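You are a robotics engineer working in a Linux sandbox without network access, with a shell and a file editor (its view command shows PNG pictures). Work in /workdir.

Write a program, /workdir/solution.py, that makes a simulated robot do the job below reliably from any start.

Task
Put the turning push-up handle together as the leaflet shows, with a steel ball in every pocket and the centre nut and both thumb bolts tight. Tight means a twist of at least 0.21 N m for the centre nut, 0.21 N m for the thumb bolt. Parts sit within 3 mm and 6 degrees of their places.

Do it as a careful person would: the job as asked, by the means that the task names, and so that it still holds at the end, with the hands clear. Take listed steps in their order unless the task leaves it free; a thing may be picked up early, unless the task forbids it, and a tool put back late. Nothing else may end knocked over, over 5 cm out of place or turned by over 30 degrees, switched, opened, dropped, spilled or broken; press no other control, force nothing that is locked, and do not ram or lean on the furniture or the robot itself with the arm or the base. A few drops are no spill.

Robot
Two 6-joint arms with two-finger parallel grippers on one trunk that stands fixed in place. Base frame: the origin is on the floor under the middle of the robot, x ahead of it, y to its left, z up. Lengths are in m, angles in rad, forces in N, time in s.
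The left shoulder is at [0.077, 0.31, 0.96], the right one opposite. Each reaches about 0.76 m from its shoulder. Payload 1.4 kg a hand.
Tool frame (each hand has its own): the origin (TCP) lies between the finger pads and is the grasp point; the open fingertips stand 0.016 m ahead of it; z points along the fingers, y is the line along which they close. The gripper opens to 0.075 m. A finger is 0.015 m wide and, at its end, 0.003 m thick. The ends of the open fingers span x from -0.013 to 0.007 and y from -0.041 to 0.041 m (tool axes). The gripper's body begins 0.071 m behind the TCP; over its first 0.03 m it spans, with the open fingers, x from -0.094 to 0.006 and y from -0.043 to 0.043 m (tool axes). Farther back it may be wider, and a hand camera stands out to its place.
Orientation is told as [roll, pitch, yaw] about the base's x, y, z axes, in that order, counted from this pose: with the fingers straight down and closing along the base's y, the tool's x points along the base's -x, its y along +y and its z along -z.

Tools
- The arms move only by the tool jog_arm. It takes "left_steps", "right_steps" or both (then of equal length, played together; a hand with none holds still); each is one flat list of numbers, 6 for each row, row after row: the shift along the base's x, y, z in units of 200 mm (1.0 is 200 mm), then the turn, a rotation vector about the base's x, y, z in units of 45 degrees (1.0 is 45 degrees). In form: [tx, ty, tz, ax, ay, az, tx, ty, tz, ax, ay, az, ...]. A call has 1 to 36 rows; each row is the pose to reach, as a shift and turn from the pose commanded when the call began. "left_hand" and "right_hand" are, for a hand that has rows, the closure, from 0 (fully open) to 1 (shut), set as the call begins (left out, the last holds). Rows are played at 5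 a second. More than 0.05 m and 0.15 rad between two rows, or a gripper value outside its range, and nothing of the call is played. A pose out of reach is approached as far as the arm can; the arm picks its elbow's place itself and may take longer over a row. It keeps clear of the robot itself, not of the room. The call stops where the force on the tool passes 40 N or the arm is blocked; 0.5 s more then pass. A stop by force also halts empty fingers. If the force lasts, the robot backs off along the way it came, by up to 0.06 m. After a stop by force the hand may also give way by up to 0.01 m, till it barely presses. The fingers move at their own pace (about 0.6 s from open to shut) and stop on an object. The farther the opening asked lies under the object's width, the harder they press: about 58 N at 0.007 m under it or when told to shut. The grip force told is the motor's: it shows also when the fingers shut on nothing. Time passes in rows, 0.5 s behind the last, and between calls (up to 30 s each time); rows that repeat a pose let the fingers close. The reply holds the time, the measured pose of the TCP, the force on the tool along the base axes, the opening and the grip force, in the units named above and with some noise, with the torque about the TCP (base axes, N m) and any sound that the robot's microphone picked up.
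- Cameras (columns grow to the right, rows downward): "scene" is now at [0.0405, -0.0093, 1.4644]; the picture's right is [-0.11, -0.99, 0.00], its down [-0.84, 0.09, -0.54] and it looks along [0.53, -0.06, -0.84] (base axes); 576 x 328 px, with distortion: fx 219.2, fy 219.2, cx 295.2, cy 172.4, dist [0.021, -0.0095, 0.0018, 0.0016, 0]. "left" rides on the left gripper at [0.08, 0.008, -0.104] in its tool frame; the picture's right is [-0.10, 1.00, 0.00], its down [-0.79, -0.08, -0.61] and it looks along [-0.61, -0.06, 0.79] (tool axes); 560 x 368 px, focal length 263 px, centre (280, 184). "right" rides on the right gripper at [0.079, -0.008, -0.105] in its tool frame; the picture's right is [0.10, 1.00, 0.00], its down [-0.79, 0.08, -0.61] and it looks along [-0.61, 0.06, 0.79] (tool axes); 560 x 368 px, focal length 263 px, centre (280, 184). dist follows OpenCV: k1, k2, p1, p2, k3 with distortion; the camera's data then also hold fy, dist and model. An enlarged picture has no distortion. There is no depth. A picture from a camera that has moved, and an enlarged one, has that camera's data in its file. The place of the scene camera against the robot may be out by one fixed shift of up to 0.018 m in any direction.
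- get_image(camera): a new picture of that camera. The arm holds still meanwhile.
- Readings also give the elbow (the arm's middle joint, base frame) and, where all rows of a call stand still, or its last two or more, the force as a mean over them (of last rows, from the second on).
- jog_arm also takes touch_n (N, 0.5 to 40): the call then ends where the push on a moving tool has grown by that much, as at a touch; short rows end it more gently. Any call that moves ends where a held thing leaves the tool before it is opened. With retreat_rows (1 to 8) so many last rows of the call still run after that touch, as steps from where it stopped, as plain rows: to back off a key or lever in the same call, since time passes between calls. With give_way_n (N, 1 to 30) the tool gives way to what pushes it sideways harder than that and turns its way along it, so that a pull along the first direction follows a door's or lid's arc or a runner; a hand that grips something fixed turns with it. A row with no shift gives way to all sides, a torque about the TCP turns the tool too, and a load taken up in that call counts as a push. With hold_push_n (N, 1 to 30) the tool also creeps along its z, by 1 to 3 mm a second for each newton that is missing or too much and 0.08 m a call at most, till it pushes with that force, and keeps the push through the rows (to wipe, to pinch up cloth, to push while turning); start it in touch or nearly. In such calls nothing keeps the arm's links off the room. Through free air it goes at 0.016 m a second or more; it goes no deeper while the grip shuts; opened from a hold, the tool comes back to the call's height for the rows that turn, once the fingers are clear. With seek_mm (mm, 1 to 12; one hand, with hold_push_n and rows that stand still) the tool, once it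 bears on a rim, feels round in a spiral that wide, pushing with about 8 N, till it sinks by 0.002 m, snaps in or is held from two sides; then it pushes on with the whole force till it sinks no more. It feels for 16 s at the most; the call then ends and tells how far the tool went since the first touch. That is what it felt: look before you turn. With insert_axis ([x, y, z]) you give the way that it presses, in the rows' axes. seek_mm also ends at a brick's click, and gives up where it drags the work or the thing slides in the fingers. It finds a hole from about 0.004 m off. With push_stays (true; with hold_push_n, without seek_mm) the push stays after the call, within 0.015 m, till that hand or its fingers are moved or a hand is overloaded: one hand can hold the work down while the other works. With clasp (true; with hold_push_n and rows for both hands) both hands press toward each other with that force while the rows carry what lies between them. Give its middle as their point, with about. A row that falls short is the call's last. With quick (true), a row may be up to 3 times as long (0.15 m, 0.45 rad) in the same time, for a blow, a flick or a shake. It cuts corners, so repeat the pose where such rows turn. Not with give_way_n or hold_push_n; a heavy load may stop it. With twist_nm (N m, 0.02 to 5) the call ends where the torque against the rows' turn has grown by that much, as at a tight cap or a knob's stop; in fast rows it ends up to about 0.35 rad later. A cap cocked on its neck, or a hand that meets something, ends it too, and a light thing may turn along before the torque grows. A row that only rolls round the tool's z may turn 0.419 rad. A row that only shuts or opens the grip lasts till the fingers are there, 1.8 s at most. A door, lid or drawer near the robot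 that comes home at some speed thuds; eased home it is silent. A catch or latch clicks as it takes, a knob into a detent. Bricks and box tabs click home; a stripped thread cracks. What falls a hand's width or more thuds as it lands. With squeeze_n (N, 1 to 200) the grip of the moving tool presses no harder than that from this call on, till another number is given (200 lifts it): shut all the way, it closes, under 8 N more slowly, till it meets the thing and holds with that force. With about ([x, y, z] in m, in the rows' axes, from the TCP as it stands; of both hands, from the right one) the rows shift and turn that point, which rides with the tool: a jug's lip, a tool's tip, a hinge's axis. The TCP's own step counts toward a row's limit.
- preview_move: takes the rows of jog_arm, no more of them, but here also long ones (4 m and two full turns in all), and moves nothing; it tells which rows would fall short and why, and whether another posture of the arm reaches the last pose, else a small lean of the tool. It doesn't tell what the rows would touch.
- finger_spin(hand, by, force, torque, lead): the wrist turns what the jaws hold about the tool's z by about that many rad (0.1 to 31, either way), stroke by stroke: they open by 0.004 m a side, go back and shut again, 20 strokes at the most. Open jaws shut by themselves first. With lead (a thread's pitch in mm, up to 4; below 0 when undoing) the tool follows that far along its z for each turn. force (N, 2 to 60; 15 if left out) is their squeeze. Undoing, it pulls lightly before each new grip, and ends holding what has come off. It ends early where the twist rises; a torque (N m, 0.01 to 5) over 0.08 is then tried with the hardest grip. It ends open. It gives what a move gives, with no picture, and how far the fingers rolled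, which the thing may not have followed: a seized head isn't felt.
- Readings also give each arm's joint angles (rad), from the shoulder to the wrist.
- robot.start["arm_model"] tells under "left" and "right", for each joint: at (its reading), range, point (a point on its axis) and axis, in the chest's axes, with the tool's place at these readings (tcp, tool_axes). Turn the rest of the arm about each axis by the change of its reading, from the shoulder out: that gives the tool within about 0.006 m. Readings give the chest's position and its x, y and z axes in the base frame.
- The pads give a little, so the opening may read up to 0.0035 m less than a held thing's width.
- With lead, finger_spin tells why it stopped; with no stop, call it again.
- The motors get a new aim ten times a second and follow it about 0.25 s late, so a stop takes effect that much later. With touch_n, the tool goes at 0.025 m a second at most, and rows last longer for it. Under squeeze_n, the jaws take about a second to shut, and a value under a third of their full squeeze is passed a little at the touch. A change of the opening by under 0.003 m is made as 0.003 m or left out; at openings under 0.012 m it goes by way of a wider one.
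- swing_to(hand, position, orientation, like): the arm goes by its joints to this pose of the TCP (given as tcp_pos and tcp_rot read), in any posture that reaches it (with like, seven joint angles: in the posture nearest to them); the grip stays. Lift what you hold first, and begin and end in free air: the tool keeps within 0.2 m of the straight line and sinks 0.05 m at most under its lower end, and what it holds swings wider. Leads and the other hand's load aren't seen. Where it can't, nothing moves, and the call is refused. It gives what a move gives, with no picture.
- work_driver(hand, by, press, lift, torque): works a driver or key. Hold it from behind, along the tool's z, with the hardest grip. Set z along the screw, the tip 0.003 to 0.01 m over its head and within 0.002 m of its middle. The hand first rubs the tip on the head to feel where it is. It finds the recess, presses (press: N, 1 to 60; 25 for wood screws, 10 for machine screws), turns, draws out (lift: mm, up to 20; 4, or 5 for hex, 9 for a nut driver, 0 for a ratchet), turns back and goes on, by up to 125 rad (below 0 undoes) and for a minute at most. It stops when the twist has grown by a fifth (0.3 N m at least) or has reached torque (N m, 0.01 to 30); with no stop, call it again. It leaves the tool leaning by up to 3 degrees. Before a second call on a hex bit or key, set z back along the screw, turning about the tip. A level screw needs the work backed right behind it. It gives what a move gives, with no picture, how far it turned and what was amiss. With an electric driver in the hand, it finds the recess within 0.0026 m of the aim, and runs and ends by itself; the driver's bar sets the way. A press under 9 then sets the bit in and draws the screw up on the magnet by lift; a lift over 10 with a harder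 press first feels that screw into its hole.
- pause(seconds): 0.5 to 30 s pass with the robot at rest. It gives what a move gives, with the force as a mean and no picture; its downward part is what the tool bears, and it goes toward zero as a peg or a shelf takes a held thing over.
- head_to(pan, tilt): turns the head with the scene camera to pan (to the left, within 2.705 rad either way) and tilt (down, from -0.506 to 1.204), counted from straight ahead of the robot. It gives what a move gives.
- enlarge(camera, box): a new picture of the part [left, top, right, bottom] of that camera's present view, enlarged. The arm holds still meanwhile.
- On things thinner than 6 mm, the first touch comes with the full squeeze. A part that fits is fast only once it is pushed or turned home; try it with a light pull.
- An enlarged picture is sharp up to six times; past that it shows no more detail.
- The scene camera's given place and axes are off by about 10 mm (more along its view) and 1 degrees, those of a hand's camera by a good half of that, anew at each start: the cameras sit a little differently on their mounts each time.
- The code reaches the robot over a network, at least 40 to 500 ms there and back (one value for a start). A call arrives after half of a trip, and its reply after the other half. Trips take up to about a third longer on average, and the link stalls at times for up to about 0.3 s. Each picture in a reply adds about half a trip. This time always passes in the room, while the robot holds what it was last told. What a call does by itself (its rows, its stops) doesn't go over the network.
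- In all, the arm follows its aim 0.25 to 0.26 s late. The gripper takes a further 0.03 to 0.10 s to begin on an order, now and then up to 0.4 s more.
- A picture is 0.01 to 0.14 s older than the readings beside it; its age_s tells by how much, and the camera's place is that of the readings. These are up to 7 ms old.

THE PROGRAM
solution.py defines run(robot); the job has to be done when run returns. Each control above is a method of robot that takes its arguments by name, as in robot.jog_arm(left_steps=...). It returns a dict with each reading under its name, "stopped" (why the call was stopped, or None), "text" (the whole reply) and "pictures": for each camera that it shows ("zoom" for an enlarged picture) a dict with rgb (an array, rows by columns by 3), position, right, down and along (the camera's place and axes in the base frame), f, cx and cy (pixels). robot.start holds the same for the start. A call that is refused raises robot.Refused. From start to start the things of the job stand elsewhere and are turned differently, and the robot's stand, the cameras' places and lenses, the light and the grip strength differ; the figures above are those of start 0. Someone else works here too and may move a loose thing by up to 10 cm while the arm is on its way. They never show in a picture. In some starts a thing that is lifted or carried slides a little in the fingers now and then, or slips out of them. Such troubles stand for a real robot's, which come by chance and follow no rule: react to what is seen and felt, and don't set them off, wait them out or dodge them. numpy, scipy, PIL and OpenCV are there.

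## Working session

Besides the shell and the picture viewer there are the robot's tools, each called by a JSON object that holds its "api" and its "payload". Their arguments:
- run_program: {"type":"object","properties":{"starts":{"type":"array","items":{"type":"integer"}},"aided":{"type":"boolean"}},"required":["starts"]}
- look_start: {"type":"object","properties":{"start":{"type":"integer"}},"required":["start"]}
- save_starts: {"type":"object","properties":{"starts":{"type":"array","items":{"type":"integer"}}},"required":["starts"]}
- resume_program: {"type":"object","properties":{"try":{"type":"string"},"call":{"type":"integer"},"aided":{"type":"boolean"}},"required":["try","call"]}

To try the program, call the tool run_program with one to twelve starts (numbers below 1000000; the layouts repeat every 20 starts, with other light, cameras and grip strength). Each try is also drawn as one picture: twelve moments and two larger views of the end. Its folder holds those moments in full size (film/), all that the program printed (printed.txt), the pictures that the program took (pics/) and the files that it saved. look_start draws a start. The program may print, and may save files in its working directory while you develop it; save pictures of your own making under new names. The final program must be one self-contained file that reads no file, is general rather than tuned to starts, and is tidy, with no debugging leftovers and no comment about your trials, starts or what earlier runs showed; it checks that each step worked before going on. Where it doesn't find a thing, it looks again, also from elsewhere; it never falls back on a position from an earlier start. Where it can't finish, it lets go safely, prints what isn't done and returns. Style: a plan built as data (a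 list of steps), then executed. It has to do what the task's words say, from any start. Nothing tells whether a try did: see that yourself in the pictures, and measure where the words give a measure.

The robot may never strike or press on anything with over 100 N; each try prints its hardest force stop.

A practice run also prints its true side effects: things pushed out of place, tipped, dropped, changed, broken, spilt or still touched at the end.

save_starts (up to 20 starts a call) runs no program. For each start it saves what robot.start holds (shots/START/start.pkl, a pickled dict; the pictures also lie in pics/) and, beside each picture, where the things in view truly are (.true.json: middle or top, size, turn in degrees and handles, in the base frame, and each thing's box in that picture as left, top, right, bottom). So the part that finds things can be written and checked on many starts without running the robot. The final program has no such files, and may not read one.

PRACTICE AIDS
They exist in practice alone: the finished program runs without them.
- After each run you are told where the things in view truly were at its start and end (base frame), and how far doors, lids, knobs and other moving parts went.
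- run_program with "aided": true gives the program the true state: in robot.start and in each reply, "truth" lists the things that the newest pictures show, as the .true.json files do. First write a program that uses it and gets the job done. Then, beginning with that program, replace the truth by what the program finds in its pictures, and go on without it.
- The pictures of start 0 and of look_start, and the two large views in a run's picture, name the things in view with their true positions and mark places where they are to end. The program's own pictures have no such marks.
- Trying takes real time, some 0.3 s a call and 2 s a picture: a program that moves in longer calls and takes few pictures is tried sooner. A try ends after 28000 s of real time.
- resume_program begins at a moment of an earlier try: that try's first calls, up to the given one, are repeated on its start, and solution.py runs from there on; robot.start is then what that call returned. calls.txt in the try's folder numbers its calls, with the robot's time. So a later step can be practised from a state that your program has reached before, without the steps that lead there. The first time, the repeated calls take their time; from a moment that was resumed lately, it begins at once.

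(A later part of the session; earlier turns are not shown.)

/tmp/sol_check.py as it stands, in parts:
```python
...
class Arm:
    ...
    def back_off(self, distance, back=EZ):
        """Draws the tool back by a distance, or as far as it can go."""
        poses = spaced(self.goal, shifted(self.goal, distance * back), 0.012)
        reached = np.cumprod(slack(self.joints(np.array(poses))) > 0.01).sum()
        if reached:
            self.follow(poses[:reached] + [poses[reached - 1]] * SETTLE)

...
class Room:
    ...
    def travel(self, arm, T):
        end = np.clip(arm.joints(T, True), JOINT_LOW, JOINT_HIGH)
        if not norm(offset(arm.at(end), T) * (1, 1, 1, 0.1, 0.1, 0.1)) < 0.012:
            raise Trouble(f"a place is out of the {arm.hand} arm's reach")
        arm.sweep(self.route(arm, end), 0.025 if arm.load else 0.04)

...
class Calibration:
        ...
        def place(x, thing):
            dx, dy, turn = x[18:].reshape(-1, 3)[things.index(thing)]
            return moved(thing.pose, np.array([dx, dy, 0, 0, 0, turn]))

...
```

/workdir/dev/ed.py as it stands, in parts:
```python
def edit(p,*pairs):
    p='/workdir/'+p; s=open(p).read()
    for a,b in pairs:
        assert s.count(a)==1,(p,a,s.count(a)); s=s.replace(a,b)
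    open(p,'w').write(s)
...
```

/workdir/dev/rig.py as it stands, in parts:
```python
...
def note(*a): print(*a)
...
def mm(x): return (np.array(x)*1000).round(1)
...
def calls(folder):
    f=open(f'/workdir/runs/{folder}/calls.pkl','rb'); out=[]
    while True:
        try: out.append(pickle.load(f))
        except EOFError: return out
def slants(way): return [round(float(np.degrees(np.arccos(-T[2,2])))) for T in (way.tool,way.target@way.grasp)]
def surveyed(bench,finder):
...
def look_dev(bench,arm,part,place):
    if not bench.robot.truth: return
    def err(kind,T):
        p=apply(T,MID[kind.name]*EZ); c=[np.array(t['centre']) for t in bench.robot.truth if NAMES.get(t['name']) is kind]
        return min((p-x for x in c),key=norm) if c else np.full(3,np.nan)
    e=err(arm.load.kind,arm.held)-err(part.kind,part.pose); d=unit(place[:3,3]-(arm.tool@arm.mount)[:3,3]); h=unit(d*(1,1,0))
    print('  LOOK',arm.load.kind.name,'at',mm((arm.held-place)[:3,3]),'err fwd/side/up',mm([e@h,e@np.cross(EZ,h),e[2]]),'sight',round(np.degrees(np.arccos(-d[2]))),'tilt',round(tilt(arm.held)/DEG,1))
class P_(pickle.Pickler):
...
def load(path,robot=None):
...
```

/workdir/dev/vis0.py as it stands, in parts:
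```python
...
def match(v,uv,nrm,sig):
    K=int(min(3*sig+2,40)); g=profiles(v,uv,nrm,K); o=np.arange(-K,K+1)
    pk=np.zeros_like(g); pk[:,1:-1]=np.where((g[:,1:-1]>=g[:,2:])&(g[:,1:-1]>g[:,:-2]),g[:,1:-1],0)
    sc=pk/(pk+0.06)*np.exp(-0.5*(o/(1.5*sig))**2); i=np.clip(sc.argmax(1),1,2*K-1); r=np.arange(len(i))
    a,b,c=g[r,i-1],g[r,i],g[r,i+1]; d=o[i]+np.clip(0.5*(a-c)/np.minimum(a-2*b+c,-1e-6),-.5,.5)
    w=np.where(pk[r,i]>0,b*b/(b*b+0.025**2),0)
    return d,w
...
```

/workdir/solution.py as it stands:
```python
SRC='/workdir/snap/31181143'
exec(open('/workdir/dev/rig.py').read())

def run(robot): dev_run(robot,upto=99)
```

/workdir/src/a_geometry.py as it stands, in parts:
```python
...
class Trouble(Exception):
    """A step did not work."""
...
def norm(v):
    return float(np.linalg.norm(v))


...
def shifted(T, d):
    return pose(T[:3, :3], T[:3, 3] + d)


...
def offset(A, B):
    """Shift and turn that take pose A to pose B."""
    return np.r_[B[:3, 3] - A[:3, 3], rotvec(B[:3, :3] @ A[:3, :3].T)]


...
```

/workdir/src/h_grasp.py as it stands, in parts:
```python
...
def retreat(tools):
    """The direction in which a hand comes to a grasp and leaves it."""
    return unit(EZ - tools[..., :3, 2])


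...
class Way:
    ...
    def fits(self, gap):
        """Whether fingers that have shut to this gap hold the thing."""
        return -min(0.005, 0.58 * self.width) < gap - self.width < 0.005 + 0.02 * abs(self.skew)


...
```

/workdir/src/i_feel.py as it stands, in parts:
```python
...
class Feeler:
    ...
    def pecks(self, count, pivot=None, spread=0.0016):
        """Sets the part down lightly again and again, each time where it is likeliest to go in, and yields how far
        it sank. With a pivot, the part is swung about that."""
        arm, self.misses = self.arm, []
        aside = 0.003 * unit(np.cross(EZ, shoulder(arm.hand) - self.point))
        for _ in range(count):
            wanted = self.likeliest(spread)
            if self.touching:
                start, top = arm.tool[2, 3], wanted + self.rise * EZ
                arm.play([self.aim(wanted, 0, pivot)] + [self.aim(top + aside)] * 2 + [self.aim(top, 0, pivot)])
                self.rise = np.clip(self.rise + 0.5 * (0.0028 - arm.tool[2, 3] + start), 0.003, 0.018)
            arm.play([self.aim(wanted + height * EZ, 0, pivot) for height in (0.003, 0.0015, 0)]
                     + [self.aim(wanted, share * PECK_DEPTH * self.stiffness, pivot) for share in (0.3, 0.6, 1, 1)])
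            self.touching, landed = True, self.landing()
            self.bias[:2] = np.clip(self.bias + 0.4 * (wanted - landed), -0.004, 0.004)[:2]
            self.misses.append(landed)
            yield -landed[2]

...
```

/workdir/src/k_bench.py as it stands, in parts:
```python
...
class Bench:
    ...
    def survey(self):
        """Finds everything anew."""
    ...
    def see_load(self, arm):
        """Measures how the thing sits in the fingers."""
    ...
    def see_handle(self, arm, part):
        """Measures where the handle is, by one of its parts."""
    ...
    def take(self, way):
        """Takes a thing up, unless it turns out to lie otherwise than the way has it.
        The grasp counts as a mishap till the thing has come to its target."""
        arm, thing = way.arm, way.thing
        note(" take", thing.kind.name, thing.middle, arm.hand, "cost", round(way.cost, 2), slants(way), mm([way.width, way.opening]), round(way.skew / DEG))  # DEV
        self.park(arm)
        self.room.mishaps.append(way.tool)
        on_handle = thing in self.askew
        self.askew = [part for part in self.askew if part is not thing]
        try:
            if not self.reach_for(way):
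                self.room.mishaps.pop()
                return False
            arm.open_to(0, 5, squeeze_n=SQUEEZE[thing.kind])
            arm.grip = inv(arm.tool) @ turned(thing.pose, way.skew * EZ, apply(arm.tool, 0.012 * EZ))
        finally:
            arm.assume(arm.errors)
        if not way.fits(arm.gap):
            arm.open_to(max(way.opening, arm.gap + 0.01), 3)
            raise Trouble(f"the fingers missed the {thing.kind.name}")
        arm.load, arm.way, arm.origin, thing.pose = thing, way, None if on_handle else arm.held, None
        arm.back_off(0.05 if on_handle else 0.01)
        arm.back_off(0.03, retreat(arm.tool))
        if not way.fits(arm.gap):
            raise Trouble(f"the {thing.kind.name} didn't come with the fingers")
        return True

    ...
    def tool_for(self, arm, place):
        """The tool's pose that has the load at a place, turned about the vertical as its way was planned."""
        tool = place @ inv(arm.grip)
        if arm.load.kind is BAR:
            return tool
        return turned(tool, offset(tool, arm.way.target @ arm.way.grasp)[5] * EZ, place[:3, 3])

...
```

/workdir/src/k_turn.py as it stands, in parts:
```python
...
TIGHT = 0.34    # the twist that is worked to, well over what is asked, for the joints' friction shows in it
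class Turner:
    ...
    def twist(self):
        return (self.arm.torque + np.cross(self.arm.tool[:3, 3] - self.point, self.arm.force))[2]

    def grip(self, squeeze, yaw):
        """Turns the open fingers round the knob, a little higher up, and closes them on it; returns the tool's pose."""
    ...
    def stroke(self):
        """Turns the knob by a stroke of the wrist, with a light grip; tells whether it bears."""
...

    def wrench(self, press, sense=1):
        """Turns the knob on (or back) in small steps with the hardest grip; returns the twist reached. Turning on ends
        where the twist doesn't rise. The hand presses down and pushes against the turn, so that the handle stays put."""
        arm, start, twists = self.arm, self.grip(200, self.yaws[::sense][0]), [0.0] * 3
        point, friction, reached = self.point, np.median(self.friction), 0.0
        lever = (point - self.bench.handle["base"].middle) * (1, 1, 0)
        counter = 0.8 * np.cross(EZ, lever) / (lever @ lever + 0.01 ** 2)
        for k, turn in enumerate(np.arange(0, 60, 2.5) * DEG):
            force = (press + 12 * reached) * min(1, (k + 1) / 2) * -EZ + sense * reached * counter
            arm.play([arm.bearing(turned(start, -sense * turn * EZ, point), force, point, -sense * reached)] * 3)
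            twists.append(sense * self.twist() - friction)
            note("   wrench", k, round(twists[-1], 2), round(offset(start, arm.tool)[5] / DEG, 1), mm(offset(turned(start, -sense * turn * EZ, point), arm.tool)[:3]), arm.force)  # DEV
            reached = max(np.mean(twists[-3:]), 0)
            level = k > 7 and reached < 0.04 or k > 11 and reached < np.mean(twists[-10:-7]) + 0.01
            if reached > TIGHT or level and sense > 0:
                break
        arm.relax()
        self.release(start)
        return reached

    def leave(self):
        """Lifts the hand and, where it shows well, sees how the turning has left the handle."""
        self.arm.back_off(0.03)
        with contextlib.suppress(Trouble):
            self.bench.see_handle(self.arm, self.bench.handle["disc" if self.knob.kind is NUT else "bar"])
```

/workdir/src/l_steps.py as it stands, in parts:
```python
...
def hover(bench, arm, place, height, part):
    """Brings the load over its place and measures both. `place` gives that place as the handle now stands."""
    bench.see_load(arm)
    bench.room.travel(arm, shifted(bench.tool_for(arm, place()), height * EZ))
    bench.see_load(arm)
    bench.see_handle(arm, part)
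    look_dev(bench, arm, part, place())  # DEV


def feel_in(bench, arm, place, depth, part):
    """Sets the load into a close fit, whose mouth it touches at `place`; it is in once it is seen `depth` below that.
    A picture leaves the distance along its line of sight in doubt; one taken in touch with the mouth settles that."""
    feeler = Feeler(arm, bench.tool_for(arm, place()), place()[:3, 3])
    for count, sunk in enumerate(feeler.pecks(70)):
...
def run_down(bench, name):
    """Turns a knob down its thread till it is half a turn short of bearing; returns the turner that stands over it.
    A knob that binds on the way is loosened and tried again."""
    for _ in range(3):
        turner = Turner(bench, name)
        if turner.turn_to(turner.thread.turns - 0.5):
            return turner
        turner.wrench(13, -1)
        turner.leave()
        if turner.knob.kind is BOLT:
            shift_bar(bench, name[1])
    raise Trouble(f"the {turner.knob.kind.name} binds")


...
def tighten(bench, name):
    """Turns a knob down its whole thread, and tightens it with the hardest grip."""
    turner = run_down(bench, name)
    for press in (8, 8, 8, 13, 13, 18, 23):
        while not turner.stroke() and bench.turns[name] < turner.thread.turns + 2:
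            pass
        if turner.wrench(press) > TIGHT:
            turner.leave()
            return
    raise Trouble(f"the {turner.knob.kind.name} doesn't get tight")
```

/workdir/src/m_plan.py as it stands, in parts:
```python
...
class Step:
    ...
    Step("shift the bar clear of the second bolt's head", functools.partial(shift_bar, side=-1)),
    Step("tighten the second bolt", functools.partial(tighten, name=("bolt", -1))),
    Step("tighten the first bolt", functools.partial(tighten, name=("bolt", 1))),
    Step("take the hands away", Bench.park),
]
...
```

```bash
cd /workdir; for s in 115 109; do echo == $s; grep -B7 -A4 "didn't get through" runs/057_start$s/log.txt | cut -c1-260; done;  for s in 105 106; do echo == $s; grep -v "^  \(part\|peck\)" runs/057_start$s/log.txt | grep -B14 -A3 "doesn't go in" | cut -c1-130; done
```

```text
== 115
  CHECK ('bolt', 1) 0.94 1.1
  TRUTH base[0,0,27] bush[0,-1,25] disc[-1,-1,41] bar[-1,-1,108] upright[-56,4,75] upright[53,-4,75] nut[0,0,46] bolt[-56,3,90]
STEP 19 put the second bolt in @call 759 t=1964
 take bolt [ 0.531 -0.214  0.749] right cost 2.86 [15, 15] [ 6. 20.] 0
  loose bolt 0.88 219 [ -0.2  -4.4  -1.6  -8.5 -28.   17.7]
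  loose bolt 0.87 237 [ 0.5 -0.9 -0.1 -2.2 13.6  5. ]
   ! stopped in row 5 (right hand): the held thing left the tool; the commanded pose is now the measured one stopped in row 5 (right hand): the held thing left the tool; the commanded pose is now the measured one
put the second bolt in: the right arm didn't get through a move (stopped in row 5 (right hand): the held thing left the tool; the commanded pose is now the measured one)
  survey base [0.499 0.047 0.752] weak {} missing [] built 14
 take bolt [ 0.528 -0.189  0.749] right cost 3.32 [13, 21] [15.7 29.7] 0
  loose bolt 0.88 281 [ -1.9  -4.7  -0.9 -57.3  28.2  41.7]
  loose bolt 0.86 286 [  -2.2   -1.3    3.  -115.2  120.1  -13.8]
== 109
  loose bar 0.9 269 [ -0.4  -1.8   0.5   8.7 -12.1  -0.7]
  load 0.69 212 [  0.7   6.9 -17.8 -57.5 164.4   7.5] 0.0302
  load 0.9 239 [ 6.4  2.3 -1.2 -5.1 54.  13.8] 0.0302
  part disc 0.94 150 [-0.5  3.   0.2  1.2 -0.5  2.1]
  LOOK bar at [ 7.7 -3.2 32.5] err fwd/side/up [-0.3  0.1 -0.8] sight 34 tilt 2.7
  pair 0.76 148 [-0.2 -0.8 -0.7  0.1 -0.1  1.7]
   ! stopped in row 4 (right hand): the held thing left the tool; the commanded pose is now the measured one stopped in row 4 (right hand): the held thing left the tool; the commanded pose is now the measured one
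put the bar on the uprights: the right arm didn't get through a move (stopped in row 4 (right hand): the held thing left the tool; the commanded pose is now the measured one)
  survey base [ 0.481 -0.093  0.752] weak {} missing [] built 12
 take bar [ 0.383 -0.018  0.756] right cost 0.77 [13, 22] [32.5 46.5] 0
  loose bar 0.98 239 [ -0.7   1.7  -0.4 -27.1 -32.8  -6. ]
  loose bar 0.94 266 [-0.4  0.3  0.1  2.5  1.9 -0.5]
== 105
  load 0.72 190 [-0.  -0.8 -0.3 -7.3  0.2 -4.9] 0.0276
  LOOK bolt at [0.6 0.4 0.1] err fwd/side/up [-0.4  3.6  0.9] sight 12 tilt 1.0
  load 0.74 191 [ 0.   0.1 -0.1  1.7 -0.1 -1.4] 0.0276
  LOOK bolt at [ 0.8  0.1 -0.4] err fwd/side/up [-0.1  2.8 -0.6] sight 12 tilt 1.0
  load 0.73 191 [ 0.8 -0.5 -0.1 -4.7 -9.1  2.4] 0.0276
  LOOK bolt at [ 0.9  0.6 -1.1] err fwd/side/up [-0.1  3.7 -0.4] sight 12 tilt 1.3
  load 0.72 195 [-0.5  1.   0.3  9.8  5.4 -1.1] 0.0276
  LOOK bolt at [ 0.9  0.  -0.6] err fwd/side/up [0.  3.4 0.2] sight 12 tilt 0.8
  load 0.78 193 [-0.3 -0.3 -0.2 -2.8  3.9 -5.1] 0.0276
  LOOK bolt at [ 1.1 -0.8 -1.5] err fwd/side/up [-0.5  3.6 -0.7] sight 12 tilt 0.4
  load 0.75 197 [ 0.6  0.7  0.3  6.7 -7.4  9.1] 0.0276
  LOOK bolt at [ 1.   1.  -1.5] err fwd/side/up [-0.7  3.   0.3] sight 12 tilt 1.1
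  load 0.83 196 [-0.8  0.1 -0.2  2.6  8.9 -9.9] 0.0276
  LOOK bolt at [ 1.3  1.4 -2.3] err fwd/side/up [-1.4  2.7  0.5] sight 12 tilt 0.4
put the first bolt in: the bolt doesn't go in
  load 0.71 195 [ 0.1  1.1 -1.4  8.5 16.3 13.5] 0.0276
  survey base [0.453 0.13  0.752] weak {'bolt': 0.36} missing [] built 13
 take bolt [ 0.427 -0.137  0.749] right cost 2.19 [13, 8] [15.7 29.7] 0
== 106
  load 0.78 409 [-0.   0.1  0.   2.7  3.   3.6] 0.0302
  LOOK nut at [ 5.5 -2.5  0.8] err fwd/side/up [-0.6  0.   0.1] sight 60 tilt 0.9
  load 0.79 409 [-0.2  0.1  0.2  6.7  8.2  0.5] 0.0302
  LOOK nut at [ 6.1 -2.6  0.8] err fwd/side/up [-0.7 -0.4  0.1] sight 60 tilt 1.4
  load 0.77 412 [ 0.  -0.  -0.   3.6  5.3 -4.4] 0.0302
  LOOK nut at [ 6.  -3.5  0.7] err fwd/side/up [-0.3  0.4  0. ] sight 61 tilt 0.9
  load 0.77 409 [-0.1  0.1  0.1  4.7  6.8 -1.6] 0.0302
  LOOK nut at [ 6.7 -3.3  0.7] err fwd/side/up [-0.6  0.2  0. ] sight 61 tilt 1.0
  load 0.78 409 [-0.1  0.1  0.1  4.5  4.1  1.4] 0.0302
  LOOK nut at [ 5.8 -3.2  0.7] err fwd/side/up [-1.2 -0.3  0. ] sight 62 tilt 1.1
  load 0.77 411 [-0.   0.   0.   3.9  4.  -3.7] 0.0302
  LOOK nut at [ 6.3 -3.7  0.7] err fwd/side/up [-0.5 -0.3 -0. ] sight 62 tilt 1.0
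  load 0.76 403 [-0.1  0.1  0.   3.8  5.   0.7] 0.0302
  LOOK nut at [ 6.6 -4.1  0.7] err fwd/side/up [-0.8  0.3  1. ] sight 62 tilt 1.1
put the nut on the stud: the nut doesn't go in
  load 0.76 395 [-0.1 -0.   0.1 -5.1  4.9  5.6] 0.0302
  survey base [ 0.509 -0.087  0.752] weak {} missing [] built 9
 take nut [0.572 0.175 0.748] left cost 1.21 [30, 30] [30. 44.] 0
```

```bash
cd /workdir; awk '/^STEP 13/,/^STEP 14/' runs/057_start106/log.txt | grep -v "^  load" | head -48 | sed 's/ *peck//' | cut -c1-100 | awk '{printf "%s;", $0} /LOOK/{print ""}'; echo;  awk '/^STEP 17/,/^STEP 18/' runs/057_start109/log.txt | head -12
```

```text
STEP 13 put the nut on the stud @call 402 t=915; take nut [0.574 0.176 0.748] left cost 1.2 [30, 30] [30. 44.] 0;  loose nut 0.93 142 [ -0.1   2.    0.2   0.4  -1.  171.8];  loose nut 0.83 207 [-0.5 -0.4  0.2  1.6 -3.5 -0.2];  part disc 0.91 594 [-0.3 -0.9 -0.6 -2.8 -0.7  9.6];  LOOK nut at [-14.3   4.1  10.5] err fwd/side/up [-8.5  1.2  0.5] sight 65 tilt 14.9;
 0 [-4.6  3.5  2.6];  part disc 0.87 586 [ 0.9  1.3 -0.7 -4.1 -2.   5.8];  LOOK nut at [-2.3 -2.4  1.7] err fwd/side/up [-1.7 -0.1  0.9] sight 54 tilt 8.3;
 1 [ 8.  -7.1 -0.6]; 2 [ 6.7 -5.1 -0.5]; 3 [ 6.2 -4.5 -0.7]; 4 [ 6.8 -5.  -0.4]; 5 [ 7.  -4.5 -0.7]; 6 [ 5.8 -3.5 -0.4]; 7 [ 6.5 -4.4 -0.7];  part disc 0.89 561 [-0.1 -0.2  0.2 -4.3 -1.4 -4.1];  LOOK nut at [ 4.5 -1.9  0.9] err fwd/side/up [-1.   0.3  0.2] sight 60 tilt 0.9;
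 8 [ 6.4 -3.  -0.4]; 9 [ 4.5 -2.3 -0. ]; 10 [ 5.3 -3.5 -0.1]; 11 [ 4.2 -1.6  0.1]; 12 [ 6.2 -3.5 -0.1]; 13 [ 6.1 -4.2  0.2]; 14 [ 5.5 -3.   0.1];  part disc 0.88 559 [ 0.4  0.1  0.2 -4.6 -1.6  1.4];  LOOK nut at [ 4.3 -2.2  0.8] err fwd/side/up [-0.9 -0.   0.1] sight 60 tilt 1.1;
 15 [ 5.1 -3.3  0. ]; 16 [ 7.2 -3.5 -0. ]; 17 [ 6.3 -4.5 -0.2]; 18 [ 5.7 -3.8 -0.2]; 19 [ 5.4 -3.5 -0.3]; 20 [ 7.4 -3.2 -0.5]; 21 [ 6.5 -4.  -0.4];  part disc 0.87 553 [-0.1 -0.3  0.1 -4.7 -1.6  0.3];  LOOK nut at [ 5.5 -2.5  0.8] err fwd/side/up [-0.6  0.   0.1] sight 60 tilt 0.9;
 22 [ 6.1 -3.2 -0. ]; 23 [ 6.8 -3.9  0.2]; 24 [ 6.7 -4.  -0.3]; 25 [ 7.2 -4.8 -0.5]; 26 [ 4.6 -3.4 -1. ]; 27 [ 6.9 -4.1 -0.3]; 28 [ 7.4 -4.2 -0.4];  part disc 0.88 553 [ 0.1 -0.2 -0.1 -4.8 -1.5  0.5];  LOOK nut at [ 6.1 -2.6  0.8] err fwd/side/up [-0.7 -0.4  0.1] sight 60 tilt 1.4;
 29 [ 5.6 -2.9 -0.2]; 30 [ 7.5 -3.5  0.5]; 31 [ 5. -3. -0.];
STEP 17 put the bar on the uprights @call 703 t=1799
 take bar [ 0.588 -0.274  0.756] right cost 0.89 [15, 14] [32.5 46.5] 0
  loose bar 0.92 235 [-4.6  2.5  5.4 18.7 48.3 15.6]
  loose bar 0.9 269 [ -0.4  -1.8   0.5   8.7 -12.1  -0.7]
  load 0.69 212 [  0.7   6.9 -17.8 -57.5 164.4   7.5] 0.0302
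  load 0.9 239 [ 6.4  2.3 -1.2 -5.1 54.  13.8] 0.0302
  part disc 0.94 150 [-0.5  3.   0.2  1.2 -0.5  2.1]
  LOOK bar at [ 7.7 -3.2 32.5] err fwd/side/up [-0.3  0.1 -0.8] sight 34 tilt 2.7
  pair 0.76 148 [-0.2 -0.8 -0.7  0.1 -0.1  1.7]
   ! stopped in row 4 (right hand): the held thing left the tool; the commanded pose is now the measured one stopped in row 4 (right hand): the held thing left the tool; the commanded pose is now the measured one
put the bar on the uprights: the right arm didn't get through a move (stopped in row 4 (right hand): the held thing left the tool; the commanded pose is now the measured one)
  survey base [ 0.481 -0.093  0.752] weak {} missing [] built 12
```

```bash
cd /workdir; cat > /tmp/q.py <<'E'
exec(open('/workdir/dev/rig.py').read())
c=calls('057_start109')
for i in range(704,735):
    n,k,r=c[i]
    t=[(x['centre'],x.get('turn',x.get('yaw'))) for x in r.get('truth') or [] if x['name']=='grip bar']
    print(i,n,{a:round(b,2) for a,b in k.items() if a in('right_hand','squeeze_n')},len(k.get('right_steps',[]))//6,r.get('right_finger_gap'),r.get('right_grip_force'),r.get('right_tcp_pos'),t)
E
python /tmp/q.py; sed -n '/^def pinch_point/,/^class Errand/p' src/h_grasp.py
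```

```text
704 jog_arm {} 0 0.0334 0.0 [0.2289, -0.4278, 1.0456] [([0.57, -0.275, 0.762], -90.0)]
705 jog_arm {'right_hand': 0.38} 1 0.0463 0.1 [0.2289, -0.4278, 1.0456] [([0.57, -0.275, 0.762], -90.0)]
706 jog_arm {} 20 0.0463 0.1 [0.5658, -0.2688, 0.8073] [([0.57, -0.275, 0.762], -90.0)]
707 enlarge {} 0 None None None [([0.57, -0.275, 0.762], -90.0)]
708 jog_arm {} 6 0.0463 0.1 [0.5678, -0.2697, 0.7845] [([0.57, -0.275, 0.762], -90.0)]
709 enlarge {} 0 None None None [([0.57, -0.275, 0.762], -90.0)]
710 jog_arm {} 12 0.0463 0.1 [0.5662, -0.2735, 0.7697] [([0.57, -0.275, 0.762], -90.0)]
711 jog_arm {} 3 0.0463 0.0 [0.5661, -0.2736, 0.7683] [([0.57, -0.275, 0.762], -90.0)]
712 jog_arm {} 5 0.0463 0.1 [0.567, -0.2721, 0.7637] [([0.57, -0.275, 0.762], -90.0)]
713 jog_arm {} 3 0.0463 0.0 [0.5665, -0.2732, 0.7616] [([0.57, -0.275, 0.762], -90.0)]
714 jog_arm {'right_hand': 1.0, 'squeeze_n': 40} 5 0.0317 36.1 [0.5655, -0.2734, 0.76] [([0.568, -0.275, 0.762], -90.0)]
715 jog_arm {} 5 0.0317 35.5 [0.5613, -0.2734, 0.7609] [([0.564, -0.275, 0.762], -90.0)]
716 jog_arm {} 7 0.0302 34.5 [0.5576, -0.2722, 0.7917] [([0.562, -0.275, 0.775], -89.0)]
717 enlarge {} 0 None None None [([0.562, -0.275, 0.775], -89.0)]
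718 jog_arm {} 30 0.0302 34.7 [0.4803, -0.1077, 0.8997] [([0.477, -0.1, 0.881], 18.0)]
719 enlarge {} 0 None None None [([0.477, -0.1, 0.881], 18.0)]
720 enlarge {} 0 None None None [([0.477, -0.1, 0.881], 18.0)]
721 jog_arm {} 6 0.0302 34.0 [0.4638, -0.076, 0.8947] [([0.461, -0.067, 0.876], 18.0)]
722 enlarge {} 0 None None None [([0.461, -0.067, 0.876], 18.0)]
723 jog_arm {} 8 0.0302 34.0 [0.4816, -0.137, 0.8958] [([0.479, -0.127, 0.877], 17.0)]
724 enlarge {} 0 None None None [([0.479, -0.127, 0.877], 17.0)]
725 jog_arm {} 6 0.0 1.1 [0.473, -0.1068, 0.8943] [([0.372, -0.021, 0.756], -122.0)]
726 jog_arm {} 2 0.0 0.4 [0.473, -0.1068, 0.8954] [([0.372, -0.021, 0.756], -122.0)]
727 jog_arm {'right_hand': 0.87} 3 0.0101 0.1 [0.4738, -0.107, 0.8974] [([0.372, -0.021, 0.756], -122.0)]
728 jog_arm {} 7 0.0101 0.1 [0.4702, -0.1126, 0.9194] [([0.372, -0.021, 0.756], -122.0)]
729 jog_arm {} 20 0.0101 0.0 [0.2319, -0.4269, 1.0448] [([0.372, -0.021, 0.756], -122.0)]
730 head_to {} 0 0.0101 0.0 [0.2319, -0.4269, 1.0448] [([0.372, -0.021, 0.756], -122.0)]
731 get_image {} 0 None None None [([0.372, -0.021, 0.756], -122.0)]
732 enlarge {} 0 None None None [([0.372, -0.021, 0.756], -122.0)]
733 enlarge {} 0 None None None [([0.372, -0.021, 0.756], -122.0)]
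734 enlarge {} 0 None None None [([0.372, -0.021, 0.756], -122.0)]
def pinch_point(depth):
    """The point between the pads that lies `depth` behind the fingertips."""
    return np.array([0.0005, 0, 0.016 - depth])


def pinches(kind, point, width, depth, yaws, pitches, leans=(0,), rolls=(0,), spare=SPARE, skew=0):
    """Grasps with a point of the part `depth` behind the fingertips. The angles, in degrees, are those of
    tool_turn and a roll about the part's x."""
    turns = [rx(roll * DEG) @ tool_turn(*np.multiply(angles, DEG))
             for roll, *angles in itertools.product(rolls, yaws, pitches, leans)]
    tools, spheres = stack(np.array(turns), point, pinch_point(depth)), hand_spheres(width + 0.003)
    P = np.einsum("nij,kj->nki", tools[:, :3, :3], spheres[:, :3]) + tools[:, None, :3, 3]
    tools = tools[(distance_to(kind.solids, P) - spheres[:, 3]).min(1) > -0.0005]
    return Grasps(tools, *(np.full(len(tools), value) for value in (width, width + spare, skew * DEG)))


@functools.cache
def fitting_grasps(kind):
    """The grasps with which a part can be fitted into the handle."""
    round_about, pitches = range(0, 360, 15), range(-30, 41, 10)
    if kind is BALL:
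        return pinches(kind, (0, 0, 0), 0.016, 0.0045, round_about, pitches, (-15, 0, 15))
    if kind is BUSH:
        return pinches(kind, (0, 0, 0.017), 0.02, 0.009, round_about, pitches)
    if kind is NUT:
        return pinches(kind, (0, 0, 0.011), 0.03, 0.006, range(0, 360, 60), pitches)
    if kind is UPRIGHT:
        return pinches(kind, (0, 0, 0.042), 0.022, 0.011, round_about, pitches)
    if kind is DISC:
        return (pinches(kind, (SOCKET_X, 0, 0.019), 0.032, 0.007, round_about, pitches)
                + pinches(kind, (-SOCKET_X, 0, 0.019), 0.032, 0.007, round_about, pitches))
    if kind is BAR:
        return pinches(kind, (0, 0, 0), 0.0325, 0.008, (0, 180), pitches, rolls=range(0, 360, 10))
    return pinches(kind, (0, 0, 0.085), 0.029, 0.007, range(0, 360, 10), (-55, -60, -65, -70))


@functools.cache
def moving_grasps(kind):
    """The grasps with which a part can be moved on the table."""
    round_about, pitches = range(0, 360, 10), np.arange(-62.5, 63, 2.5)
    if kind is BOLT:
        steep, flat = ([side * (90 + slant) for slant in pitches if (abs(slant) < 30) == upright for side in (1, -1)]
                       for upright in (True, False))
        sets = [pinches(kind, (0, 0, 0.085), 0.029, 0.006, round_about, steep + flat),
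                pinches(kind, (0, 0, 0.0832), 0.0157, -0.005, round_about, (0,), (90, -90))]
        sets += [pinches(kind, (0, 0, 0.0865), 0.029, 0.003, round_about, flat, skew=skew) for skew in (-15, 0, 15)]
        for depth, slants in ((0.004, steep[::4] + steep[1::4]), (0.001, flat)):
            sets.append(pinches(kind, (0, 0, 0.062), 0.006, depth, round_about, slants))
            sets += [pinches(kind, (0, 0, 0.048), 0.006, depth, round_about, slants, spare=0.026, skew=side * skew)
                     for skew in (20, 35, 45, 55) for side in (1, -1)]
    elif kind is BAR:
        sets = [pinches(kind, (x, 0, 0), width, 0.005, (0, 180), pitches, rolls=round_about, spare=0.011)
                for x, width in ((-0.034, 0.03), (-0.02, 0.032), (0, 0.0325), (0.02, 0.032), (0.034, 0.03))]
        sets += [pinches(kind, (x, 0, 0), 0.032, 0.007, (0, 180), pitches, rolls=round_about, spare=0.02, skew=skew)
                 for x in (-0.025, 0, 0.025) for skew in (-20, 20)]
    else:
        point, width, depth, step = {BALL: ((0, 0, 0), 0.016, 0.004, 5), BUSH: ((0, 0, 0.017), 0.02, 0.007, 10),
                                     NUT: ((0, 0, 0.011), 0.03, 0.005, 30), UPRIGHT: ((0, 0, 0.042), 0.022, 0.008, 10),
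                                     DISC: ((SOCKET_X, 0, 0.019), 0.032, 0.007, 10)}[kind]
        sets = [fitting_grasps(kind), pinches(kind, point, width, depth, range(0, 360, step), pitches, spare=0.01)]
    return sum(sets[1:], sets[0])


def alike(kind, T):
    """The poses in which a part is as good as at T."""
    if kind is BAR:
        return np.array([T @ pose(R) for R in (np.eye(3), rz(np.pi), rx(np.pi), ry(np.pi))])
    return np.array([T @ pose(rz(2 * np.pi * k / 36)) for k in range(36)])


def levelled(thing):
    """The pose of a lying thing, rolled a little so that some of its grasps close level."""
    if abs(thing.axis[2]) > 0.5:
        return thing.pose
    across = thing.pose[:3, 1]
    roll = np.arctan2(-across[2], np.cross(thing.axis, across)[2])
    return turned(thing.pose, wrap(roll, 10 * DEG) * thing.axis, thing.middle)


def retreat(tools):
    """The direction in which a hand comes to a grasp and leaves it."""
    return unit(EZ - tools[..., :3, 2])


def strain(arm, tools):
    """A cost for postures near the arm's limits or far from upright; infinite beyond the limits."""
    q = arm.joints(tools)
    room = slack(q)
    slant = 0.5 * np.arccos(np.clip(-tools[..., 2, 2], -1, 1)) ** 2 + tools[..., 2, 1] ** 2
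    return np.where(room > 0.04, 30 * np.maximum(0.3 - room, 0) ** 2 + 0.05 * q[..., 5] ** 2 + 3 * slant, np.inf)


def crowding(gaps, least=0.0):
    return np.where(gaps > least, np.maximum(1 - gaps / 0.006, 0) ** 2 + 0.3 * np.maximum(1 - gaps / 0.012, 0), np.inf)


@dataclass(eq=False)
class Way:
    """How an arm takes a thing from where it lies and brings it to a target."""
    cost: float
    arm: Arm
    thing: Thing
    tool: np.ndarray        # where the tool takes it
    grasp: np.ndarray       # the tool's pose in the thing's frame, once it is held
    width: float
    opening: float
    skew: float
    target: np.ndarray

    def fits(self, gap):
        """Whether fingers that have shut to this gap hold the thing."""
        return -min(0.005, 0.58 * self.width) < gap - self.width < 0.005 + 0.02 * abs(self.skew)


class Errand:
```

```bash
cd /workdir; cat > dev/t62.py <<'E'
exec(open('/workdir/dev/rig.py').read())
import collections
for d in sorted(glob.glob('/workdir/runs/05[167]_start*')):
    c=calls(d.split('/')[-1])
    for i,(n,k,r) in enumerate(c):
        for h in('left','right'):
            if k.get(h+'_hand')==1.0 and len(k.get(h+'_steps',[]))==30 and k.get('squeeze_n') not in(6,20) :
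                g=[r[h+'_finger_gap']]; j=i+1
                while j<len(c) and c[j][1].get(h+'_hand',1.0)==1.0:
                    if h+'_finger_gap' in c[j][2]: g.append(c[j][2][h+'_finger_gap'])
                    j+=1
                if len(g)>2 and g[0]-min(g)>.0008: print(d.split('/')[-1],i,k['squeeze_n'],mm(g[:5]),'..',mm(g[-1]),len(g))
E
python dev/t62.py
```

```text
051_start10 287 200 [31.3 31.3 31.3  0.   0. ] .. 0.0 5
051_start10 647 40 [28.4 28.4  0.   0. ] .. 0.0 4
051_start10 951 25 [27.4 27.4 27.4 12.2  0. ] .. 0.0 5
051_start11 634 25 [21. 21. 21. 21. 21.] .. 19.8 10
051_start7 391 30 [18. 18.  1.  1.] .. 1.0 4
056_start7 1151 25 [27.6 27.6 27.6  0.   0. ] .. 0.0 5
056_start8 272 30 [18.9 18.9 18.9 18.6 18.6] .. 17.8 13
057_start109 714 40 [31.7 31.7 30.2 30.2 30.2] .. 0.0 8
057_start115 624 25 [21.1 21.1 20.8 20.8 20.8] .. 19.8 11
057_start115 770 25 [4.7 4.7 0.  0. ] .. 0.0 4
057_start118 626 25 [20.8 20.8 20.8 20.8 20.8] .. 19.8 10
```

```bash
cd /workdir; cat > dev/t63.py <<'E'
import glob,re,collections,numpy as np,sys
res=collections.defaultdict(list)
for f in sorted(glob.glob('/workdir/runs/05[167]*/log.txt')):
    n=0; errs=[]; kind=None
    for l in open(f):
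        m=re.match(r'\s+LOOK (\w+) at \[(.*?)\] err fwd/side/up \[(.*?)\] sight (-?\d+) tilt ([\d.]+)',l)
        if m: kind=m[1]; errs.append(np.hypot(*np.array(m[3].split(),float)[:2]))
        if re.match(r'  peck \d',l): n+=1
        if ('CHECK' in l or "doesn't go in" in l):
            if n and errs: res[kind].append((n,round(float(np.median(errs)),1)))
            n=0; errs=[]
for k,v in res.items(): print(k,len(v),sorted(v)[::-1][:14],'median',np.median(v,0))
E
python dev/t63.py
```

```text
bush 35 [(11, 1.5), (11, 0.9), (8, 1.4), (8, 0.6), (8, 0.5), (8, 0.4), (7, 0.2), (6, 1.4), (5, 0.4), (4, 1.1), (4, 1.0), (4, 0.9), (4, 0.3), (2, 1.9)] median [2.  0.7]
disc 35 [(29, 0.7), (22, 0.6), (21, 0.5), (15, 0.9), (15, 0.9), (15, 0.8), (15, 0.7), (15, 0.4), (14, 0.5), (13, 0.8), (11, 0.8), (9, 1.0), (8, 1.0), (8, 0.8)] median [8.  0.7]
nut 36 [(70, 0.9), (18, 4.5), (15, 0.8), (14, 0.7), (14, 0.5), (12, 1.2), (12, 0.5), (12, 0.5), (11, 4.3), (11, 1.1), (10, 0.6), (9, 4.5), (9, 1.0), (9, 0.7)] median [6.  0.7]
bolt 64 [(70, 3.1), (36, 0.6), (29, 1.2), (16, 0.8), (15, 1.2), (12, 0.5), (10, 1.4), (10, 0.7), (9, 0.9), (9, 0.5), (8, 1.3), (7, 1.0), (5, 8.0), (5, 0.6)] median [1.5 0.8]
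```

```bash
cd /workdir; sed -n '/def travel/,/def vantages/p' src/f_room.py; grep -n "leave()" src/*.py
```

```text
    def travel(self, arm, T):
        end = np.clip(arm.joints(T, True), JOINT_LOW, JOINT_HIGH)
        if not norm(offset(arm.at(end), T) * (1, 1, 1, 0.1, 0.1, 0.1)) < 0.012:
            raise Trouble(f"a place is out of the {arm.hand} arm's reach")
        arm.sweep(self.route(arm, end), 0.025 if arm.load else 0.04)

    def vantages(self, arm, point, ahead, margin=0.02):
src/l_steps.py:357:        turner.leave()
src/l_steps.py:364:    run_down(bench, name).leave()
src/l_steps.py:374:            turner.leave()
```

```bash
cd /workdir; cat > /tmp/e.py <<'E'
exec(open('/workdir/dev/ed.py').read())
edit('dev/rig.py',("np.arccos(-T[2,2])","np.arccos(np.clip(-T[2,2],-1,1))"),("np.arccos(-d[2])","np.arccos(np.clip(-d[2],-1,1))"))
edit('src/i_feel.py',("-0.004, 0.004)[:2]","-0.009, 0.009)[:2]"))
edit('src/l_steps.py',
("""    bench.see_load(arm)
    bench.room.travel(arm, shifted(bench.tool_for(arm, place()), height * EZ))
    bench.see_load(arm)
    bench.see_handle(arm, part)
    look_dev(bench, arm, part, place())  # DEV
""","""    bench.see_load(arm)
    for _ in range(3):
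        tool = bench.tool_for(arm, place())
        bench.room.travel(arm, shifted(tool, height * EZ))
        bench.see_load(arm)
        bench.see_handle(arm, part)
        look_dev(bench, arm, part, place())  # DEV
        change = offset(tool, bench.tool_for(arm, place()))
        if arm.load.kind is BALL or norm(change[:3]) < 0.012 and norm(change[3:]) < 5 * DEG:
            return
"""),
("""        while not turner.stroke() and bench.turns[name] < turner.thread.turns + 2:
            pass
        if turner.wrench(press) > TIGHT:
""","""        while not turner.stroke() and bench.turns[name] < turner.thread.turns + 2:
            pass
        goal = TIGHT if bench.turns[name] > turner.thread.turns - 0.15 else 1.4 * TIGHT
        if turner.wrench(press, goal) > goal:
"""),
("turner.wrench(13, -1)","turner.wrench(13, TIGHT, -1)"),
('''    """Turns a knob down its whole thread, and tightens it with the hardest grip."""''',
'''    """Turns a knob down its whole thread, and tightens it with the hardest grip.
    Short of the thread's end it may only be rubbing on something, so there it gets more twist."""'''))
edit('src/k_turn.py',("def wrench(self, press, sense=1):","def wrench(self, press, goal, sense=1):"),
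("if reached > TIGHT or level","if reached > goal or level"),
('''        """Lifts the hand and, where it shows well, sees how the turning has left the handle."""
        self.arm.back_off(0.03)
        with contextlib.suppress(Trouble):
            self.bench.see_handle(self.arm, self.bench.handle["disc" if self.knob.kind is NUT else "bar"])
''','''        """Lifts the hand and sees how the turning has left the handle."""
        self.arm.back_off(0.03)
        try:
            self.bench.see_handle(self.arm, self.bench.handle["disc" if self.knob.kind is NUT else "bar"])
        except Trouble:
            self.bench.survey()
'''))
edit('src/m_plan.py',("""    Step("tighten the second bolt", functools.partial(tighten, name=("bolt", -1))),
    Step("tighten the first bolt", functools.partial(tighten, name=("bolt", 1))),
""","""    Step("run the second bolt down", functools.partial(screw_in, name=("bolt", -1))),
    Step("tighten the first bolt", functools.partial(tighten, name=("bolt", 1))),
    Step("tighten the second bolt", functools.partial(tighten, name=("bolt", -1))),
"""))
edit('src/k_bench.py',("""        arm.back_off(0.05 if on_handle else 0.01)
        arm.back_off(0.03, retreat(arm.tool))
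        if not way.fits(arm.gap):
            raise Trouble(f"the {thing.kind.name} didn't come with the fingers")
""","""        gripped = arm.gap
        arm.back_off(0.05 if on_handle else 0.018)
        arm.back_off(0.025, retreat(arm.tool))
        if not way.fits(arm.gap) or arm.gap < gripped - 0.0012 and not way.skew:
            raise Trouble(f"the {thing.kind.name} slipped in the fingers")
"""))
E
python /tmp/e.py; sed -n '/^def run_down/,$p' src/l_steps.py; sed -n '/^class Errand/,/^def best_stance/p' src/h_grasp.py
```

```text
def run_down(bench, name):
    """Turns a knob down its thread till it is half a turn short of bearing; returns the turner that stands over it.
    A knob that binds on the way is loosened and tried again."""
    for _ in range(3):
        turner = Turner(bench, name)
        if turner.turn_to(turner.thread.turns - 0.5):
            return turner
        turner.wrench(13, TIGHT, -1)
        turner.leave()
        if turner.knob.kind is BOLT:
            shift_bar(bench, name[1])
    raise Trouble(f"the {turner.knob.kind.name} binds")


def screw_in(bench, name):
    run_down(bench, name).leave()


def tighten(bench, name):
    """Turns a knob down its whole thread, and tightens it with the hardest grip.
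    Short of the thread's end it may only be rubbing on something, so there it gets more twist."""
    turner = run_down(bench, name)
    for press in (8, 8, 8, 13, 13, 18, 23):
        while not turner.stroke() and bench.turns[name] < turner.thread.turns + 2:
            pass
        goal = TIGHT if bench.turns[name] > turner.thread.turns - 0.15 else 1.4 * TIGHT
        if turner.wrench(press, goal) > goal:
            turner.leave()
            return
    raise Trouble(f"the {turner.knob.kind.name} doesn't get tight")
class Errand:
    """The ways to bring a thing to one of some target poses, coming from `rise` above; each target has its price."""

    def __init__(self, room, thing, grasps, targets, rise, prices=0.0):
        self.room, self.thing, self.grasps = room, thing, grasps
        self.targets, self.rise, self.prices, self.known = targets, rise, prices, {}

    def placing(self, arm, k):
        """The least cost of putting the thing down with one of the grasps, and its target."""
        if (arm, k) not in self.known:
            tools = self.targets @ self.grasps.tools[k]
            cost = self.prices + np.maximum(strain(arm, tools), strain(arm, all_shifted(tools, self.rise * EZ)))
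            for roll in (-0.16, 0.16) if self.thing.kind is BAR else ():    # its roll is known only once it is held
                cost += 1.5 * np.isinf(strain(arm, self.targets @ pose(rx(roll)) @ self.grasps.tools[k]))
            chosen = np.flatnonzero(np.isfinite(cost))
            gaps = [self.room.clearance(arm, all_shifted(tools[chosen], up * EZ), self.grasps.width[k] + 0.008,
                                        [self.thing]) for up in (0, self.rise / 2)] if len(chosen) else [[]]
            cost[chosen] += crowding(np.min(gaps, 0), -0.002)
            self.known[arm, k] = cost.min(), self.targets[cost.argmin()]
        return self.known[arm, k]

    def picking(self, arm, tools):
        """What it costs to take the thing by each of the grasps, with the tool at these poses."""
        cost = np.maximum(strain(arm, tools), strain(arm, all_shifted(tools, 0.03 * retreat(tools))))
        cost += 2.0 * (self.grasps.skew != 0) + abs(self.grasps.skew)
        for T in self.room.mishaps:
            cost += 3.0 * np.exp(-(((tools - T)[:, :3] / (0.5, 0.5, 0.5, 0.03)) ** 2).sum((1, 2)))
        cost[(tools[:, 2, 2] > -0.3) | (abs(tools[:, 2, 1]) > 0.6)] = np.inf
        for opening in np.unique(self.grasps.opening):
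            chosen = np.flatnonzero(np.isfinite(cost) & (self.grasps.opening == opening))
            T, ignore = tools[chosen], [] if self.grasps.skew[chosen].any() else [self.thing]
            if len(T):
                cost[chosen] += crowding(np.min([
                    self.room.clearance(arm, all_shifted(T, back * retreat(T)), opening, ignore, floor=TABLE_Z - 0.001)
                    for back in (0, 0.012, 0.03)], 0))
        return cost

    def best(self, arms, origin=None):
        """The cheapest way, from where the thing lies or from another pose; None if there is none."""
        grasps, way = self.grasps, None
        tools = grasps.taking(levelled(Thing(self.thing.kind, self.thing.pose if origin is None else origin)))
        for arm in arms:
            costs = self.picking(arm, tools)
            for k in np.argsort(costs)[:120]:
                if costs[k] >= (way.cost if way else np.inf):
                    break
                cost, target = self.placing(arm, k)
                if costs[k] + cost < (way.cost if way else np.inf):
                    way = Way(costs[k] + cost, arm, self.thing, tools[k], grasps.tools[k], grasps.width[k],
                              grasps.opening[k], grasps.skew[k], target)
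        return way


@dataclass(eq=False)
class Stance:
    """How an arm stands over a knob: it turns clockwise through the yaws, at one pitch."""
    cost: float
    arm: Arm
    pitch: float
    yaws: np.ndarray

    def tool(self, yaw, point, depth):
        return stack([tool_turn(yaw, self.pitch)], point, pinch_point(depth))[0]


def best_stance(room, arms, point, depth, gap, ignore, spans, across=None):
```

```bash
cd /workdir; python dev/build.py /workdir/solution.py | tail -4; cp -r src snap/final1; grep -c "DEV\|note(\"" solution.py; grep -n "open(\|pickle\|traceback\|truth" solution.py | head; head -30 solution.py; python -c "import solution"
```

```text
unused globals []
unused methods []
unread attributes []
2612 lines; over 125: 0
0
"""Assembles the turning push-up handle: balls, bush, disc, nut, uprights, bar, bolts.

Parts are found with the head camera and measured by fitting edge models to the hand
cameras' pictures. The arms are calibrated on the handle's base at the start. The job
itself is the list PLAN at the end of this file.
"""
import collections
import contextlib
import functools
import itertools
from dataclasses import dataclass

import cv2
import numpy as np
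from scipy import ndimage
from scipy.optimize import least_squares
from scipy.spatial import ConvexHull
from scipy.spatial.transform import Rotation

# ---------------------------------------------------------------- geometry

EX, EY, EZ = np.eye(3)
DEG = np.pi / 180
TABLE_Z = 0.74


class Trouble(Exception):
    """A step did not work."""
```

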